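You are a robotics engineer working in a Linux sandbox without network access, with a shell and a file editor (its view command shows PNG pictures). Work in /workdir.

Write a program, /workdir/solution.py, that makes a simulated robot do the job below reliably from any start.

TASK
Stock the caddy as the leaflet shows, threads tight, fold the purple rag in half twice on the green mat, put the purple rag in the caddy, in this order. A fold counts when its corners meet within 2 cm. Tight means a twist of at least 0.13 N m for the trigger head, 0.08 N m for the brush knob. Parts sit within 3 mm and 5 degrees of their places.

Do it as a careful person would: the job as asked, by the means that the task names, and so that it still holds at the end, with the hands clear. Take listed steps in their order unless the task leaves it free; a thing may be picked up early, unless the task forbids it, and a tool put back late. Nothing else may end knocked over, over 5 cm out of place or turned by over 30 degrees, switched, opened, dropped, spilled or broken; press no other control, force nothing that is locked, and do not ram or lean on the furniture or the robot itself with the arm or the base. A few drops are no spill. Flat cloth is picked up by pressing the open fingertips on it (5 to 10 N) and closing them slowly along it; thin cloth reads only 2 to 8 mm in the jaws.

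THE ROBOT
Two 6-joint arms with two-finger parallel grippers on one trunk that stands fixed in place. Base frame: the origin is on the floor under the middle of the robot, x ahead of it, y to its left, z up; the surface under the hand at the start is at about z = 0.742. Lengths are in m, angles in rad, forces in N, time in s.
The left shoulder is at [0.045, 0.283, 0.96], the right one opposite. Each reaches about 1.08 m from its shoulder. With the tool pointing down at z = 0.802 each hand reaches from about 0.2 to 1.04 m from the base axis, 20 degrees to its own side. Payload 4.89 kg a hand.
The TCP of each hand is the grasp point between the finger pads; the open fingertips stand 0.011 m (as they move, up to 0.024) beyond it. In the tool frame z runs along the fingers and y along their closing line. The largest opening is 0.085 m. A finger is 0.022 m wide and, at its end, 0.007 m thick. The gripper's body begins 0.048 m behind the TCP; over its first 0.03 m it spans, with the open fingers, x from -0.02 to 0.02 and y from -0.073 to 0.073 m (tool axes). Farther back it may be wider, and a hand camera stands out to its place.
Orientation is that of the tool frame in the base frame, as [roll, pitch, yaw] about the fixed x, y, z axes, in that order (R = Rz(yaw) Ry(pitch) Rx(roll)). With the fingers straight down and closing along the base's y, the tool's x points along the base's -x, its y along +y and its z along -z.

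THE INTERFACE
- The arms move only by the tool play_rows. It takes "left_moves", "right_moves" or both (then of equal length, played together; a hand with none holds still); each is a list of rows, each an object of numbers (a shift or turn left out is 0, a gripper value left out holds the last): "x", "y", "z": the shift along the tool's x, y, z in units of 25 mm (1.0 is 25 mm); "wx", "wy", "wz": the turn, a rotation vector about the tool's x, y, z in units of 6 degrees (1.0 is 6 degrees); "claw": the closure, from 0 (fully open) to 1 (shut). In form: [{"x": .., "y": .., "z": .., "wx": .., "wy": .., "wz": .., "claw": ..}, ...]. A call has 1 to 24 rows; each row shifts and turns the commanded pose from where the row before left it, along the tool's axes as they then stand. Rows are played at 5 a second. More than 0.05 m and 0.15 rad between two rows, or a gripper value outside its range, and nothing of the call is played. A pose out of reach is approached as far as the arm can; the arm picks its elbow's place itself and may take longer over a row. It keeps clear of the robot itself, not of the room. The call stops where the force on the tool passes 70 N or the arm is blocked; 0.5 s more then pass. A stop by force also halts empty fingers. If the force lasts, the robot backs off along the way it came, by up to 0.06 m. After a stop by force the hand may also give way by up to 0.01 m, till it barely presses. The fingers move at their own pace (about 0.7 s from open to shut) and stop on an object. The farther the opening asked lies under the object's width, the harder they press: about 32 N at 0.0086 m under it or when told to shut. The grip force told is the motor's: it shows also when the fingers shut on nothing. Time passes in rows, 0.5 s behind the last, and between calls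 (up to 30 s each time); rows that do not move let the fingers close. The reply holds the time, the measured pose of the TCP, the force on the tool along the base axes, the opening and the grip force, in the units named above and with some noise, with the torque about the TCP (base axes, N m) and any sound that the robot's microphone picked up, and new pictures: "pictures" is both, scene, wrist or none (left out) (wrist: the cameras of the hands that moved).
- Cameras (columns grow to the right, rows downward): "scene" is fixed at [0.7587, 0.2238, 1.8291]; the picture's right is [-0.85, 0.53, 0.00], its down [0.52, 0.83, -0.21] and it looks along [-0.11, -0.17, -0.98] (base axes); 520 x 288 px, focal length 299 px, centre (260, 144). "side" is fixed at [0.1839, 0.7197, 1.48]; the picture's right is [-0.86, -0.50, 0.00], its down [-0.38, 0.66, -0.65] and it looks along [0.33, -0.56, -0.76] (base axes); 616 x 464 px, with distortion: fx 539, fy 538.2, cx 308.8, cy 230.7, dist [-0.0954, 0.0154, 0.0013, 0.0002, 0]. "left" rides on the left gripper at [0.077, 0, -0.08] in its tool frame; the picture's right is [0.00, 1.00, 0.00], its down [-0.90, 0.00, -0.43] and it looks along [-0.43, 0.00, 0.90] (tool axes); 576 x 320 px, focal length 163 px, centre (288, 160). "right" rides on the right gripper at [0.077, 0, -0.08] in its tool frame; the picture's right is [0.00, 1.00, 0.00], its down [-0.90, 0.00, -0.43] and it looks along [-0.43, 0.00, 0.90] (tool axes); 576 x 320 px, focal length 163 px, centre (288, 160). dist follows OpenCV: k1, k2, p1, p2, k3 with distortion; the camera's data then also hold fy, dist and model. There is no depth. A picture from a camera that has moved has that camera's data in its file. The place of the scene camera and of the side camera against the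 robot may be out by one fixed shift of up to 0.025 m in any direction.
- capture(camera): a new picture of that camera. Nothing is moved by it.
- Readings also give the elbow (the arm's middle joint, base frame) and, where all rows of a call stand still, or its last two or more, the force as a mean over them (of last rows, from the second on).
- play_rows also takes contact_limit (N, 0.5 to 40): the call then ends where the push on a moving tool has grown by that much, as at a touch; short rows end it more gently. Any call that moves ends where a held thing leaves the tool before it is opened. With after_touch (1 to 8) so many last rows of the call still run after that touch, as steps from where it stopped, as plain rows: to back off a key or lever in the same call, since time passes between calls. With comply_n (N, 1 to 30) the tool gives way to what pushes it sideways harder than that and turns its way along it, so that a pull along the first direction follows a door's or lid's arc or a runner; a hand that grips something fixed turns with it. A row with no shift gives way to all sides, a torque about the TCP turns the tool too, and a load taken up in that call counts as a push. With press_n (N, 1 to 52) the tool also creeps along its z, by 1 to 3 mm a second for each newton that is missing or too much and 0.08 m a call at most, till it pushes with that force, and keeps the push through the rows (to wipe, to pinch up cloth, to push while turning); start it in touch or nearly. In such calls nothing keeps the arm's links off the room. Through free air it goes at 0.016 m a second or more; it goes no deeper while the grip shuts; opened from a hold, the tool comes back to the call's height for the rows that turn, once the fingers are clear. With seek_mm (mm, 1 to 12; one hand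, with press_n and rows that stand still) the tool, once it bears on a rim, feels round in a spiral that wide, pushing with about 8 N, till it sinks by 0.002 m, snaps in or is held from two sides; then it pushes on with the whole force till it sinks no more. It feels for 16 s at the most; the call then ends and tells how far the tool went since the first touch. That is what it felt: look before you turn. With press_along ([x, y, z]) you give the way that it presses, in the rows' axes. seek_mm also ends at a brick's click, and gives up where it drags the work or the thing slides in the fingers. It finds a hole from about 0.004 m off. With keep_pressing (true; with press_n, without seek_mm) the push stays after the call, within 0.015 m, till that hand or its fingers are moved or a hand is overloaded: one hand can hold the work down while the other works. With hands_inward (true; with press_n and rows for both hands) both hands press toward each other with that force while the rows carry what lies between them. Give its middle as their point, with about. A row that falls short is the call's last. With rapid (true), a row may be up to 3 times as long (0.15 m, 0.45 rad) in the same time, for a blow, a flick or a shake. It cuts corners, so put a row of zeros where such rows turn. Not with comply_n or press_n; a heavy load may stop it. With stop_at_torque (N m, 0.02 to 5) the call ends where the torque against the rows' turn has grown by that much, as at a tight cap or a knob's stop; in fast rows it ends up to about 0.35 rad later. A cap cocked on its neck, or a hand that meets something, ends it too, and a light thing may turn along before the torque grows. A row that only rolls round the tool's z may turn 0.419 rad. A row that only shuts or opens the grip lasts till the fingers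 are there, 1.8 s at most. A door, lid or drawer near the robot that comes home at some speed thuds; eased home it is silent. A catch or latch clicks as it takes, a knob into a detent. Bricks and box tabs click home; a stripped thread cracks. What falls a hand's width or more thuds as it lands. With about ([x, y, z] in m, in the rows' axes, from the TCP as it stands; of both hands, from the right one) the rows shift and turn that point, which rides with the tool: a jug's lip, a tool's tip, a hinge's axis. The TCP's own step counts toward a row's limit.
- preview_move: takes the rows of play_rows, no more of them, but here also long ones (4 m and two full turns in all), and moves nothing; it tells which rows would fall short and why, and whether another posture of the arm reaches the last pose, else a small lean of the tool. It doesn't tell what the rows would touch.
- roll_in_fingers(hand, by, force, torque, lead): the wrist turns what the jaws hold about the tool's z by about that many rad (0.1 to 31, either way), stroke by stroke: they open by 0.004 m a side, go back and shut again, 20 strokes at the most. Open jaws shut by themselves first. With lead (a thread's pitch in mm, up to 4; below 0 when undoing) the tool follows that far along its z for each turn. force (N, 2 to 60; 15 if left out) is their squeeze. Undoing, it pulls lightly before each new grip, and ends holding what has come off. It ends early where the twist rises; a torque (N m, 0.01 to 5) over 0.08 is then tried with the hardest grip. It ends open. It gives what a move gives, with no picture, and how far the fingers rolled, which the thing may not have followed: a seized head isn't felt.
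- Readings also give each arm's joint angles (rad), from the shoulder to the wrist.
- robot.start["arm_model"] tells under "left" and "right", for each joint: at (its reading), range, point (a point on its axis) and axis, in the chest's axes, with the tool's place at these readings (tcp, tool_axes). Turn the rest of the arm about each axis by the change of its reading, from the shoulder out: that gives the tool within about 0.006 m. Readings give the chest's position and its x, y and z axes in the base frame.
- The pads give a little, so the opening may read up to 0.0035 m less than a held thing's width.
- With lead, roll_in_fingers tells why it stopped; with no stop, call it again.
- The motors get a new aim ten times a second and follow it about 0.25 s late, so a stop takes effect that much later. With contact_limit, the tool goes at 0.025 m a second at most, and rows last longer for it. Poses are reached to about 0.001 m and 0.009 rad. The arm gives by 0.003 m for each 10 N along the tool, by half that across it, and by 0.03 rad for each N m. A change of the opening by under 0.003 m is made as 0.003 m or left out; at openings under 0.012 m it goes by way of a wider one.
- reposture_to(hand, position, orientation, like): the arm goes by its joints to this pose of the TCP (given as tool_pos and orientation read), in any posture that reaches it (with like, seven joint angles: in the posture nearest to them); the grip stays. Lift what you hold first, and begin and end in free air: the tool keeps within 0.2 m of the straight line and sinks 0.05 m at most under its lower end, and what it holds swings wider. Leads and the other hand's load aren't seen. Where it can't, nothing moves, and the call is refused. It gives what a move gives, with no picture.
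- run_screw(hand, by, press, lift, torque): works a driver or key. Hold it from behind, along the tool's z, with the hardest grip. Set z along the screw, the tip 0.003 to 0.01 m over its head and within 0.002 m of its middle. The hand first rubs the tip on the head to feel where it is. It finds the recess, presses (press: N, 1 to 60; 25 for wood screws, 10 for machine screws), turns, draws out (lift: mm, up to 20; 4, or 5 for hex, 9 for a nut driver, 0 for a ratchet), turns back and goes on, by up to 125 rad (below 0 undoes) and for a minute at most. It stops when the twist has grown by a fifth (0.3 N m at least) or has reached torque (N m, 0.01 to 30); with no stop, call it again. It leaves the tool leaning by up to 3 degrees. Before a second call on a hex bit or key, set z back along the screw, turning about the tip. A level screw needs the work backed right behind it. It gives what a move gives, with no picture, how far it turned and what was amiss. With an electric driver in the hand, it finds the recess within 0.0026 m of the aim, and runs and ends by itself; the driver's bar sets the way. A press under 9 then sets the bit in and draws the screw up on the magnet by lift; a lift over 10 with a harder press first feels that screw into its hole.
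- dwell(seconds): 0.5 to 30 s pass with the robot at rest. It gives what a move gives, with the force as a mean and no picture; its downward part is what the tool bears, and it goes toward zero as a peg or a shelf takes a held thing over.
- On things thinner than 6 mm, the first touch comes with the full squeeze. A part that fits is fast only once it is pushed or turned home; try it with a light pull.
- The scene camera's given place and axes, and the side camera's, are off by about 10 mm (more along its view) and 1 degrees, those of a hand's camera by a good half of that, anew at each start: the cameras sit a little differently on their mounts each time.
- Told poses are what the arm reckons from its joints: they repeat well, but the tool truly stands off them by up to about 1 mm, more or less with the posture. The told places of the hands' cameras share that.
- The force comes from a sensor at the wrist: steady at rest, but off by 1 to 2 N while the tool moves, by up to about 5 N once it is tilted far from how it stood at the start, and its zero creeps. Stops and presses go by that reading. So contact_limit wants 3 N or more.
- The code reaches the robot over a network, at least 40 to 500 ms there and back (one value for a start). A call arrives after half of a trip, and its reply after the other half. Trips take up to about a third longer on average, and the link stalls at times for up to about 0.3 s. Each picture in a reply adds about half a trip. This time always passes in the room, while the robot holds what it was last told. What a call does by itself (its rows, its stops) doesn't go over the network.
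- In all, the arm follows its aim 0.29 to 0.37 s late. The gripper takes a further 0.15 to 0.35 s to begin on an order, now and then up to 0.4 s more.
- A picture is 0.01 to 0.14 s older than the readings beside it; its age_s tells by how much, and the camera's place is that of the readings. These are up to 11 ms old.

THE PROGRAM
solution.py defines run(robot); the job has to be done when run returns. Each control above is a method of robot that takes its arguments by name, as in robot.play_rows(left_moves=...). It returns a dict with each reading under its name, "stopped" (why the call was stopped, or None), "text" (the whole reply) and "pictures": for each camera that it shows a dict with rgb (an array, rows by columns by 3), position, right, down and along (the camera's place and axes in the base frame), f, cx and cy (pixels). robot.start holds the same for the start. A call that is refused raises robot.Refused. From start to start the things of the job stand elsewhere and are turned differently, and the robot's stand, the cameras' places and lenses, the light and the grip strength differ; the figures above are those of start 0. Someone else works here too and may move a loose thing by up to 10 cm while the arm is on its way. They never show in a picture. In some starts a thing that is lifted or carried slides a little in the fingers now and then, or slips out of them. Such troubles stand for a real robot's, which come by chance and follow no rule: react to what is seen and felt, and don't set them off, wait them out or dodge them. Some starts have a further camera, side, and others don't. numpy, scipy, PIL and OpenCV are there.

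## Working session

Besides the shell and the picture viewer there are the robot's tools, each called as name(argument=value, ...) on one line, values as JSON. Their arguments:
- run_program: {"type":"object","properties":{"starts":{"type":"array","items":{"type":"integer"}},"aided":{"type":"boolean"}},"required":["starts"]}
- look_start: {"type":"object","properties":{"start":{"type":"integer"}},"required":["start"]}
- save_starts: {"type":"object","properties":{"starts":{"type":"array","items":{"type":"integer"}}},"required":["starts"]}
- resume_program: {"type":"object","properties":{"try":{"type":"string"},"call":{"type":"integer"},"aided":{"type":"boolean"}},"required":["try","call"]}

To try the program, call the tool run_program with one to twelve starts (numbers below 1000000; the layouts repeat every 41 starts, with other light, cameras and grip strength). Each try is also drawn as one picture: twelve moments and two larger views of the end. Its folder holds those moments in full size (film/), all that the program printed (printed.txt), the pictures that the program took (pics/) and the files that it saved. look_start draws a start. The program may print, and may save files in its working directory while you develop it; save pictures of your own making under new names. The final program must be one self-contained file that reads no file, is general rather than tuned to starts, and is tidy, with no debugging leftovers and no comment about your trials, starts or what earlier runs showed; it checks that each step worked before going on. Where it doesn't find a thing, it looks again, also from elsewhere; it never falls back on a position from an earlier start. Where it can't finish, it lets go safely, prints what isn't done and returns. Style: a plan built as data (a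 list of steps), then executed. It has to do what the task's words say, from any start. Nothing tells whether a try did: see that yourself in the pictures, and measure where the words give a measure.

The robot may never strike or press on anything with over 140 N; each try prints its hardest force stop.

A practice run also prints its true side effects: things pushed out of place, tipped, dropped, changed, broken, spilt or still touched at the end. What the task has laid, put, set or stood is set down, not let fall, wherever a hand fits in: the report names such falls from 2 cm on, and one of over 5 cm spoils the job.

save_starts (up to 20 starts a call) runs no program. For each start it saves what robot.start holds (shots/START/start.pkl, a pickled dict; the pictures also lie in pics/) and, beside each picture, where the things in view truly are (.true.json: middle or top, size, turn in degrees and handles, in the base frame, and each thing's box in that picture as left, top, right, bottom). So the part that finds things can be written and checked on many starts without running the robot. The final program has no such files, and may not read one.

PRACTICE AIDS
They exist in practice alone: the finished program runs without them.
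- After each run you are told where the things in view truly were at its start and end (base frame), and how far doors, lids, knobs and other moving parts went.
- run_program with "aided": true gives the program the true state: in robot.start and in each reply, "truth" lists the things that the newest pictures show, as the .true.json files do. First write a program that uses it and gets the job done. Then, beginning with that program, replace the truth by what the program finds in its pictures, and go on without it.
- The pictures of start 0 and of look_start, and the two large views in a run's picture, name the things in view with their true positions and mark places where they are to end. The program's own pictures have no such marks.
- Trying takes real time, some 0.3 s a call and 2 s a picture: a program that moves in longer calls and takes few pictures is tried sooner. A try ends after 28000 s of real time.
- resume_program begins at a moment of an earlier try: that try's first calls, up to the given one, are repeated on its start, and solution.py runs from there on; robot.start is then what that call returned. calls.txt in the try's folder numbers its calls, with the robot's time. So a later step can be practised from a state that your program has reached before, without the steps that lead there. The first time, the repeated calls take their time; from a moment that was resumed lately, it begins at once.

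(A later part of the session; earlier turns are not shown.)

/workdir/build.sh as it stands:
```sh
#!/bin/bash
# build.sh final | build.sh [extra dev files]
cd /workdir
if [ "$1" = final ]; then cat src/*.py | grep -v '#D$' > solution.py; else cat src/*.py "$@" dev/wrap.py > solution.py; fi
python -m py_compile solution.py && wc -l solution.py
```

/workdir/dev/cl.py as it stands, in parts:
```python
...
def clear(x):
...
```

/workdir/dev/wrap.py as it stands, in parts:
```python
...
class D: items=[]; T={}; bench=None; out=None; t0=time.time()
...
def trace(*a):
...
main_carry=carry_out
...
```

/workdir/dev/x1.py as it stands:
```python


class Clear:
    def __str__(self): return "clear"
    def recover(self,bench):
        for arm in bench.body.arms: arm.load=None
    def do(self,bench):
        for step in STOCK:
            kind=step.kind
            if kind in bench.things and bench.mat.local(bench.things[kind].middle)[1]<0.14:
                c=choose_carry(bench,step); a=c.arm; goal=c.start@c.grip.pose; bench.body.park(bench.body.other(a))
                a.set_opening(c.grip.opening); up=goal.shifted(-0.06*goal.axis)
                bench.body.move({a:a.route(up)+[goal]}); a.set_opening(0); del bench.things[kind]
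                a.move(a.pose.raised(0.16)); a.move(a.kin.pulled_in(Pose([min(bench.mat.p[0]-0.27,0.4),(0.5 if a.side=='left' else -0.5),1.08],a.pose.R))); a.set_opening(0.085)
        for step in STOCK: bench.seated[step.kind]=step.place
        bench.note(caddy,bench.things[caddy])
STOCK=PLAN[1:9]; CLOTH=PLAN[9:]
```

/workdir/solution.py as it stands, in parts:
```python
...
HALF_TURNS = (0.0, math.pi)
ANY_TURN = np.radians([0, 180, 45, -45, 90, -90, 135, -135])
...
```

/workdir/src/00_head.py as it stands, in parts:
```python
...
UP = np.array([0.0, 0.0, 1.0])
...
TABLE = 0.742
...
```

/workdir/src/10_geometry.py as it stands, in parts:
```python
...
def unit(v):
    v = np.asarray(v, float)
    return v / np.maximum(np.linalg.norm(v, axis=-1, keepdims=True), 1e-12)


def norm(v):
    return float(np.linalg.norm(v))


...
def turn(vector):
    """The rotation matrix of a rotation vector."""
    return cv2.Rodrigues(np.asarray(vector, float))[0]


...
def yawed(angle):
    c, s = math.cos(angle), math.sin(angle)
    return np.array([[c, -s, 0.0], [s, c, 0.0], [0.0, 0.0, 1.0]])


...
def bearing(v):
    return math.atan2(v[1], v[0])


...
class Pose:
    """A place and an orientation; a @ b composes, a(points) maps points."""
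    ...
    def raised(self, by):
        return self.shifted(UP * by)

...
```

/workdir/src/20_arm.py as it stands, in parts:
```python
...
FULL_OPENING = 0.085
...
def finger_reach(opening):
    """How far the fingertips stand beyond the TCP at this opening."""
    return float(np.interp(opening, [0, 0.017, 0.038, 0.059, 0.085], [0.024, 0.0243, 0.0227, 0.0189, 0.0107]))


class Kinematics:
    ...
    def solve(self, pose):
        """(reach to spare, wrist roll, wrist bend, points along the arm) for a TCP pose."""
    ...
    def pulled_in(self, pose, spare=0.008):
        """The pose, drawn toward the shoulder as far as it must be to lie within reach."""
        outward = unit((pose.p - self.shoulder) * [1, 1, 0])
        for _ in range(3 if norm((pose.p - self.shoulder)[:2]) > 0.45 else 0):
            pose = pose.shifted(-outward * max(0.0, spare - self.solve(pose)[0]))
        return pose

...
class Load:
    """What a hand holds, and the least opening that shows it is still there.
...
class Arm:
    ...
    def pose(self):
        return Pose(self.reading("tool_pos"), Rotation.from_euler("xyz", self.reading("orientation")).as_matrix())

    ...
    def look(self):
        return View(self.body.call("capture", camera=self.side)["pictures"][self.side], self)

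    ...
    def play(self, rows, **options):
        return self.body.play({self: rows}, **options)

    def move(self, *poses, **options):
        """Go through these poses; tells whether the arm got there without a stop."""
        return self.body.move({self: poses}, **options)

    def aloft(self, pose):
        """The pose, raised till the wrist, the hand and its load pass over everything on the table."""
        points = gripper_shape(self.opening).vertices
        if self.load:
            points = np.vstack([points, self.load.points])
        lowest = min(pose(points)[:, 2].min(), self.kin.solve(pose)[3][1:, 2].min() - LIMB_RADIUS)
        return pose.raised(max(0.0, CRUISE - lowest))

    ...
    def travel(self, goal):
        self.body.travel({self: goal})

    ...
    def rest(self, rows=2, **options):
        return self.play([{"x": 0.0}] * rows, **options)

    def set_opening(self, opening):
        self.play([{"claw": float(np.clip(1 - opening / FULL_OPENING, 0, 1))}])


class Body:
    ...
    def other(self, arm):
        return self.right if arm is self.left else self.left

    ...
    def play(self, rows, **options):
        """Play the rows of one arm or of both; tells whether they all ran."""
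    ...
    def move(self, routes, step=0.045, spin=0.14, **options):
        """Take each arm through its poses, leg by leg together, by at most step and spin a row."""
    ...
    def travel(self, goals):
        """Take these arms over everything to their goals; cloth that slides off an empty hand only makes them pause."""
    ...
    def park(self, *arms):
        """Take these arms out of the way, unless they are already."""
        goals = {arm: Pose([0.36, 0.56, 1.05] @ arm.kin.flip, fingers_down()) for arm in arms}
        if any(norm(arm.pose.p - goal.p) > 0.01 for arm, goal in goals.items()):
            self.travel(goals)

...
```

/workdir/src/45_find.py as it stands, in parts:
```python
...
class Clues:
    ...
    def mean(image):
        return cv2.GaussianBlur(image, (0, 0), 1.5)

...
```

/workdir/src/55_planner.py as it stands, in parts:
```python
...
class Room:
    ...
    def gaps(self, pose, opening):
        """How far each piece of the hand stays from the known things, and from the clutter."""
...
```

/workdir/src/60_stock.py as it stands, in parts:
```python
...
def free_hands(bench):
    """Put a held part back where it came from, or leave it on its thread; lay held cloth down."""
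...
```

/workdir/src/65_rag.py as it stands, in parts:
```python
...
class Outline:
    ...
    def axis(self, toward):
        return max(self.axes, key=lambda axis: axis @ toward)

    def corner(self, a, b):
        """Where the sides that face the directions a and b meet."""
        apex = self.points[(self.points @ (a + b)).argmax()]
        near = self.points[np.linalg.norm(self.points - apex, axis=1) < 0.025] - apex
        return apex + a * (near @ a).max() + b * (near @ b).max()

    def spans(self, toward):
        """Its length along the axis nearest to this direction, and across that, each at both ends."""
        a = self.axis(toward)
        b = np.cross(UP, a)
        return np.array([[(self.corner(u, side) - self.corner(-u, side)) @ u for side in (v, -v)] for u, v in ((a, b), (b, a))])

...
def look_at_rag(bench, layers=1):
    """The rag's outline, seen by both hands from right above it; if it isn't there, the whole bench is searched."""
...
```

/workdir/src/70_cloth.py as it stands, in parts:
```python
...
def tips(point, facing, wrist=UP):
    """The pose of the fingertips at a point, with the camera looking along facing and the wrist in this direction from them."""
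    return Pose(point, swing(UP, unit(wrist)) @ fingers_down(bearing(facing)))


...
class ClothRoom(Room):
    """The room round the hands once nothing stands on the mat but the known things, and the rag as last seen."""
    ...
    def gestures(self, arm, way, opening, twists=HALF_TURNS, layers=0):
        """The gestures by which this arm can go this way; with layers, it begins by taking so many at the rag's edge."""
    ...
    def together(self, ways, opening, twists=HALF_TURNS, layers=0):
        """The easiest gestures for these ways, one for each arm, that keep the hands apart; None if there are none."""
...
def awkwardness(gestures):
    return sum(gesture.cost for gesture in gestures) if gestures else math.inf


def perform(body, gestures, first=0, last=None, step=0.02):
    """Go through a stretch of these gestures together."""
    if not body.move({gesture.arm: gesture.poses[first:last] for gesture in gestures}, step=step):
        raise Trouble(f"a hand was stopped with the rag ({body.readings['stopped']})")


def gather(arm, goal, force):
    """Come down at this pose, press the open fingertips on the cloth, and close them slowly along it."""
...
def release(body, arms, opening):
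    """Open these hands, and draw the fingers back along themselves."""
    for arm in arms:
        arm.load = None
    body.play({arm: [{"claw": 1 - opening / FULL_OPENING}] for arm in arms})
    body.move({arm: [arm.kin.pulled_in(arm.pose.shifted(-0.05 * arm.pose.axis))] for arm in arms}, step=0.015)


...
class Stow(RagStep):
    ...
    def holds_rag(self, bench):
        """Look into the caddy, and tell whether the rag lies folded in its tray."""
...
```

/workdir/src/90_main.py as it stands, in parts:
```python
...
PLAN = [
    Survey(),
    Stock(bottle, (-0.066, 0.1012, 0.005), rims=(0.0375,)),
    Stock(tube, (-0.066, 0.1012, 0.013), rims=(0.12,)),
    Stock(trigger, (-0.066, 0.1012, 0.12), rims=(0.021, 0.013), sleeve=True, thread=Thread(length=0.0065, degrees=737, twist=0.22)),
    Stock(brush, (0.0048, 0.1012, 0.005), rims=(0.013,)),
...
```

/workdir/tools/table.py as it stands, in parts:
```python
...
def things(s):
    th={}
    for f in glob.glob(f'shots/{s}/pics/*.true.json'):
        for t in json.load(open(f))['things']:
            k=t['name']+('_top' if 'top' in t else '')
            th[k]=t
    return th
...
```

```bash
cd /workdir; cat src/35_models.py | cut -c1-220; sed -n '/def gripper_shape/,/^$/p' src/30_shapes.py; cat runs/027_start207/printed.txt | tail -5
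```

```text
# ---------------------------------------------------------------- the things of the job (sizes in mm)

MAT = Shape(block(400, 900, -2, 0, colours=("mat",), spacing=12))
BLUE = {"colours": ("blue",), "spacing": 4}
CADDY = Shape(
    block(194.3, 200.3, 0, 5, (0, -42), **BLUE), block(200.5, 85, 0, 5, (0, 103), **BLUE),
    *(block(3.6, 207.5, 0, 28, (x, -42), **BLUE) for x in (-98.95, 98.95)),
    *(block(201.5, 3.6, 0, 28, (0, y), **BLUE) for y in (-143.95, 59.95)),
    block(57.7, 57.7, 5, 42.5, (-66, 101.2), wall=3.6, **BLUE), block(44, 78, 5, 18, (4.8, 101.2), wall=3.4, **BLUE),
    rod(30.2, 5, 48, (70, 101.2), bore=22.1, **BLUE))


GREEN, ORANGE, WOOD = ({"colours": (name,)} for name in ("green", "orange", "wood"))
GREY = {"colours": ("white", "grey")}
BOTTLE = Shape(
    Solid(rounded_square(48.4, 9, 0), rounded_square(48.4, 9, 91), ring(14, 114, 16), creases=False, **GREEN),
    rod(25.6, 114, 128, bore=18.8, **GREEN))
TUBE = Shape(rod(6.4, 0, 120, **GREY), rod(24.8, 120, 128, **GREY))
BRUSH = Shape(block(34.5, 68.5, 0, 17, colours=("dark", "wood")), block(35.2, 69, 17, 33.2, creases=False, **WOOD),
              rod(5, 33.2, 46, **GREY))
KNOB = Shape(rod(27.7, 0, 25.2, colours=("red",)))
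HANDLE = Shape(rod(20.8, 0, 76, **ORANGE), rod(40.3, 76, 80, **ORANGE), rod(23.6, 80, 150.5, **ORANGE))
ROLL = Shape(rod(39.1, 0.3, 75.9, **GREY), rod(26.8, -0.3, 76.5, colours=("amber", "wood")))
COVER = Shape(rod(46.1, 0, 76.3, colours=("amber", "orange")))
RACK = Shape(block(280, 48, 0, 8, spacing=6, **WOOD), rod(21, 8, 63, (-100, 0), **WOOD), rod(21, 8, 16, **WOOD),
             rod(32, 8, 40, (110, 0), bore=22, **WOOD))
TUBE_HOLDER = Pose([-0.1, 0, 0.008])
TRIGGER = Shape(
    rod(33.8, 0, 25, **GREY), rod(20.1, 25, 47.5, **GREY),
    slab([(15.3, 47), (-12, 46), (-45.3, 51), (-45.3, 62.8), (-20, 65.5), (15.3, 63)], 16.8, creases=False, **GREY),
    slab([(-45.3, 51), (-55, 51), (-55, 61.3), (-45.3, 61.3)], 11.2, creases=False, **GREEN),
    slab([(-34.5, 47), (-26, 47), (-37.8, 13.3), (-41.4, 14.3)], 10.2, creases=False, **GREEN))


  File "solution.py", line 2371, in logged
    if time.time()-D.t0>CAP or D.calls>2500: raise RuntimeError('dev cap')
                                             ^^^^^^^^^^^^^^^^^^^^^^^^^^^^^
RuntimeError: dev cap
```

```bash
cd /workdir; cat > dev/x3.py <<'EOF'


def corner_state():
    C=np.array(D.T['purple rag']['own_corners']); d=C[:,None]-C[None]
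    return np.linalg.norm(d[...,:2],axis=2).max()*1000,np.linalg.norm(d,axis=2).max()*1000,np.sort((C[:,2]-TABLE)*1000).round().astype(int).tolist(),C
VARIANTS='ABCDE'
def trial_ways(bench,rag,v,middle,spin=np.eye(3)):
    front,edge=(rag.axis(t) for t,_ in bench.folds); c=rag.corner(edge,front)
    if v in 'CD':
        d={'C':0.032,'D':0.043}[v]; g=unit(edge+front); s=c-d*g
        taking=[tips(s-b*g+h*UP,g) for b,h in ((0,0),(0.035,0.12),(0.08,0.23))]
        end=middle+(0.098-d)*spin@g
        return taking,[Pose(end-b*spin@g+h*UP,spin@taking[-1].R) for b,h in ((0.155,0.22),(0.155,0.16),(0.1,0.11),(0,0.014))],0.083
    s=c-0.03*front-0.026*edge
    taking=[tips(s-b*edge+h*UP,-front,UP+l*edge) for b,h,l in ((0,0,0),(0.03,0.1,0.21),(0.06,0.19,0.21))]
    end=middle+spin@((0.037 if v=='A' else 0.03)*edge+0.043*front)
    return taking,[Pose(end-b*spin@edge+h*UP,spin@taking[-1].R) for b,h in ((0.11,0.19),(0.11,0.125),(0.07,0.09),(0,0.016))],0.063
def sweep(arm,goal,edge,rise,force=12):
    arm.move(goal.raised(0.024),goal.raised(-0.008),step=0.004,contact_limit=4)
    down=(-arm.pose.R[2]).tolist(); arm.rest(2,press_n=force,press_along=down)
    P=arm.pose; o0=arm.opening; sg=np.sign(P.R[:,1]@edge); pivot=P([0,-sg*(o0/2+0.0035),finger_reach(o0)])
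    t0=math.asin(-sg*P.R[2,1]); axis=np.cross(UP,edge); ops=np.linspace(o0,0,2+int(o0/0.0055))[1:]; poses=[]
    for o in (*ops,0,0):
        o=max(o,0.012); t=min(0.44,math.asin(0.011/(o+0.007))) if rise else t0
        R=turn(axis*(max(t,t0)-t0))@P.R; poses.append(Pose(pivot-R@[0,-sg*(o/2+0.0035),finger_reach(o)],R))
    rows=[dict(r,claw=float(1-o/FULL_OPENING)) for r,o in zip(arm.rows(poses),(*ops,0,0))]
    if not arm.play(rows,press_n=force,press_along=down): arm.set_opening(0)
    trace('pinch',arm,goal)
def trial(bench,rag,v,real=False):
    global BITE_DIP
    body=bench.body; room=ClothRoom(bench); BITE_DIP={'A':0,'B':0.0025,'E':0.0025}.get(v,0); rated=[]
    front,edge=(rag.axis(t) for t,_ in bench.folds)
    if real: targets=[(bench.things[caddy].pose(PLAN[-1].middle),yawed(bench.things[caddy].pose.yaw+q*math.pi/2-bearing(edge))) for q in range(4)]
    else: targets=[(D.home,np.eye(3))]
    for arm,(m,spin),tw in itertools.product(body.arms,targets,HALF_TURNS):
        a,b,op=trial_ways(bench,rag,v,m,spin)
        g=room.gestures(arm,a,op,[tw],0 if v in 'CD' else 4)+room.gestures(arm,b,0.05,[tw])
        if len(g)==2:
            gap=min(next(room.gaps(p,0.05))[2:].min() for p in g[1].poses)
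            rated.append((awkwardness(g)+0.05*abs(arm.kin.solve(g[0].poses[0])[1]-arm.kin.solve(g[1].poses[0])[1])-20*min(gap,0.03),g))
    BITE_DIP=0.0035
    if not rated: trace('TRIAL',v,'NOWAY'); return
    taking,laying_in=min(rated,key=lambda r:r[0])[1]; arm=taking.arm; h0,s0,z0,C0=corner_state(); goal=taking.poses[0]
    body.park(body.other(arm)); arm.set_opening(op); arm.travel(goal.raised(0.03))
    if v in 'BE': sweep(arm,goal,edge,v=='E')
    else: gather(arm,goal,{'A':12,'C':7,'D':10}[v])
    w=arm.opening*1000; dz=(arm.pose.p[2]-goal.p[2])*1000
    try:
        arm.load=Load('rag',0.0006); perform(body,[taking],1); w2=arm.opening*1000; arm.load.hang=0.15
        arm.look(); hang=corner_state()
        if real: arm.travel(arm.kin.pulled_in(arm.aloft(laying_in.poses[0])))
        perform(body,[laying_in]); release(body,[arm],0.05)
    except Trouble as t:
        trace('TRIAL',v,'w %.1f dz %.1f LOST'%(w,dz),t); arm.load=None; release(body,[arm],0.05); return
    if real: PLAN[-1].holds_rag(bench); rag=bench.rag
    else: rag=look_at_rag(bench,4)
    h1,s1,z1,C1=corner_state()
    trace('TRIAL',v+'R'*real,arm.side[0],'w %.1f %.1f dz %.1f | before %.0f hang %.0f after %.0f/%.0f'%(w,w2,dz,h0,hang[1],h1,s1),z1,'off',((rag.middle-(targets[0][0]))[:2]*1000).round(),'span',(rag.spans(edge)*1000).round().ravel())
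    if (real or D.n%2) and h1<25:
        c=C1.mean(0)*[1,1,0]+UP*TABLE; c=c+0.014*unit((rag.middle-c)*[1,1,0]); g=min((room.together({a:[tips(c+0.012*UP,unit(rag.middle-c))]},0.0,ANY_TURN) for a in body.arms),key=awkwardness)
        if g:
            arm=g[0].arm; body.park(body.other(arm)); arm.set_opening(0); arm.travel(g[0].poses[0].raised(0.03)); arm.move(g[0].poses[0].raised(-0.008),step=0.004,contact_limit=5); arm.rest(3)
            arm.move(arm.pose.raised(0.12)); arm.rest(5); arm.look(); h2,s2,z2,_=corner_state(); trace('PAT %.0f/%.0f -> %.0f/%.0f'%(h1,s1,h2,s2),z1,z2)
def dev_plan(bench):
    globals()['CAP']=1750
    if main_carry(bench,[PLAN[0],Clear()]): return []
    D.n=int(bench.mat.p[0]*1e5)%5; ready=False
    while time.time()-D.t0<1600:
        try:
            if not ready:
                if time.time()-D.t0>1250: break
                bench.troubles.clear()
                if main_carry(bench,CLOTH[:3]): break
                ready=True; D.home=bench.rag.middle
            rag=look_at_rag(bench,4)
            if corner_state()[0]>26 or not 0.016<rag.area<0.027: ready=False; continue
            last=time.time()-D.t0>1400; D.n+=1
            trial(bench,rag,VARIANTS[D.n%5],last)
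            if last: break
        except Trouble as t:
            trace('TROUBLE',t); free_hands(bench)
    return []
EOF
./build.sh dev/x1.py dev/x3.py
```

```text
2512 solution.py
```

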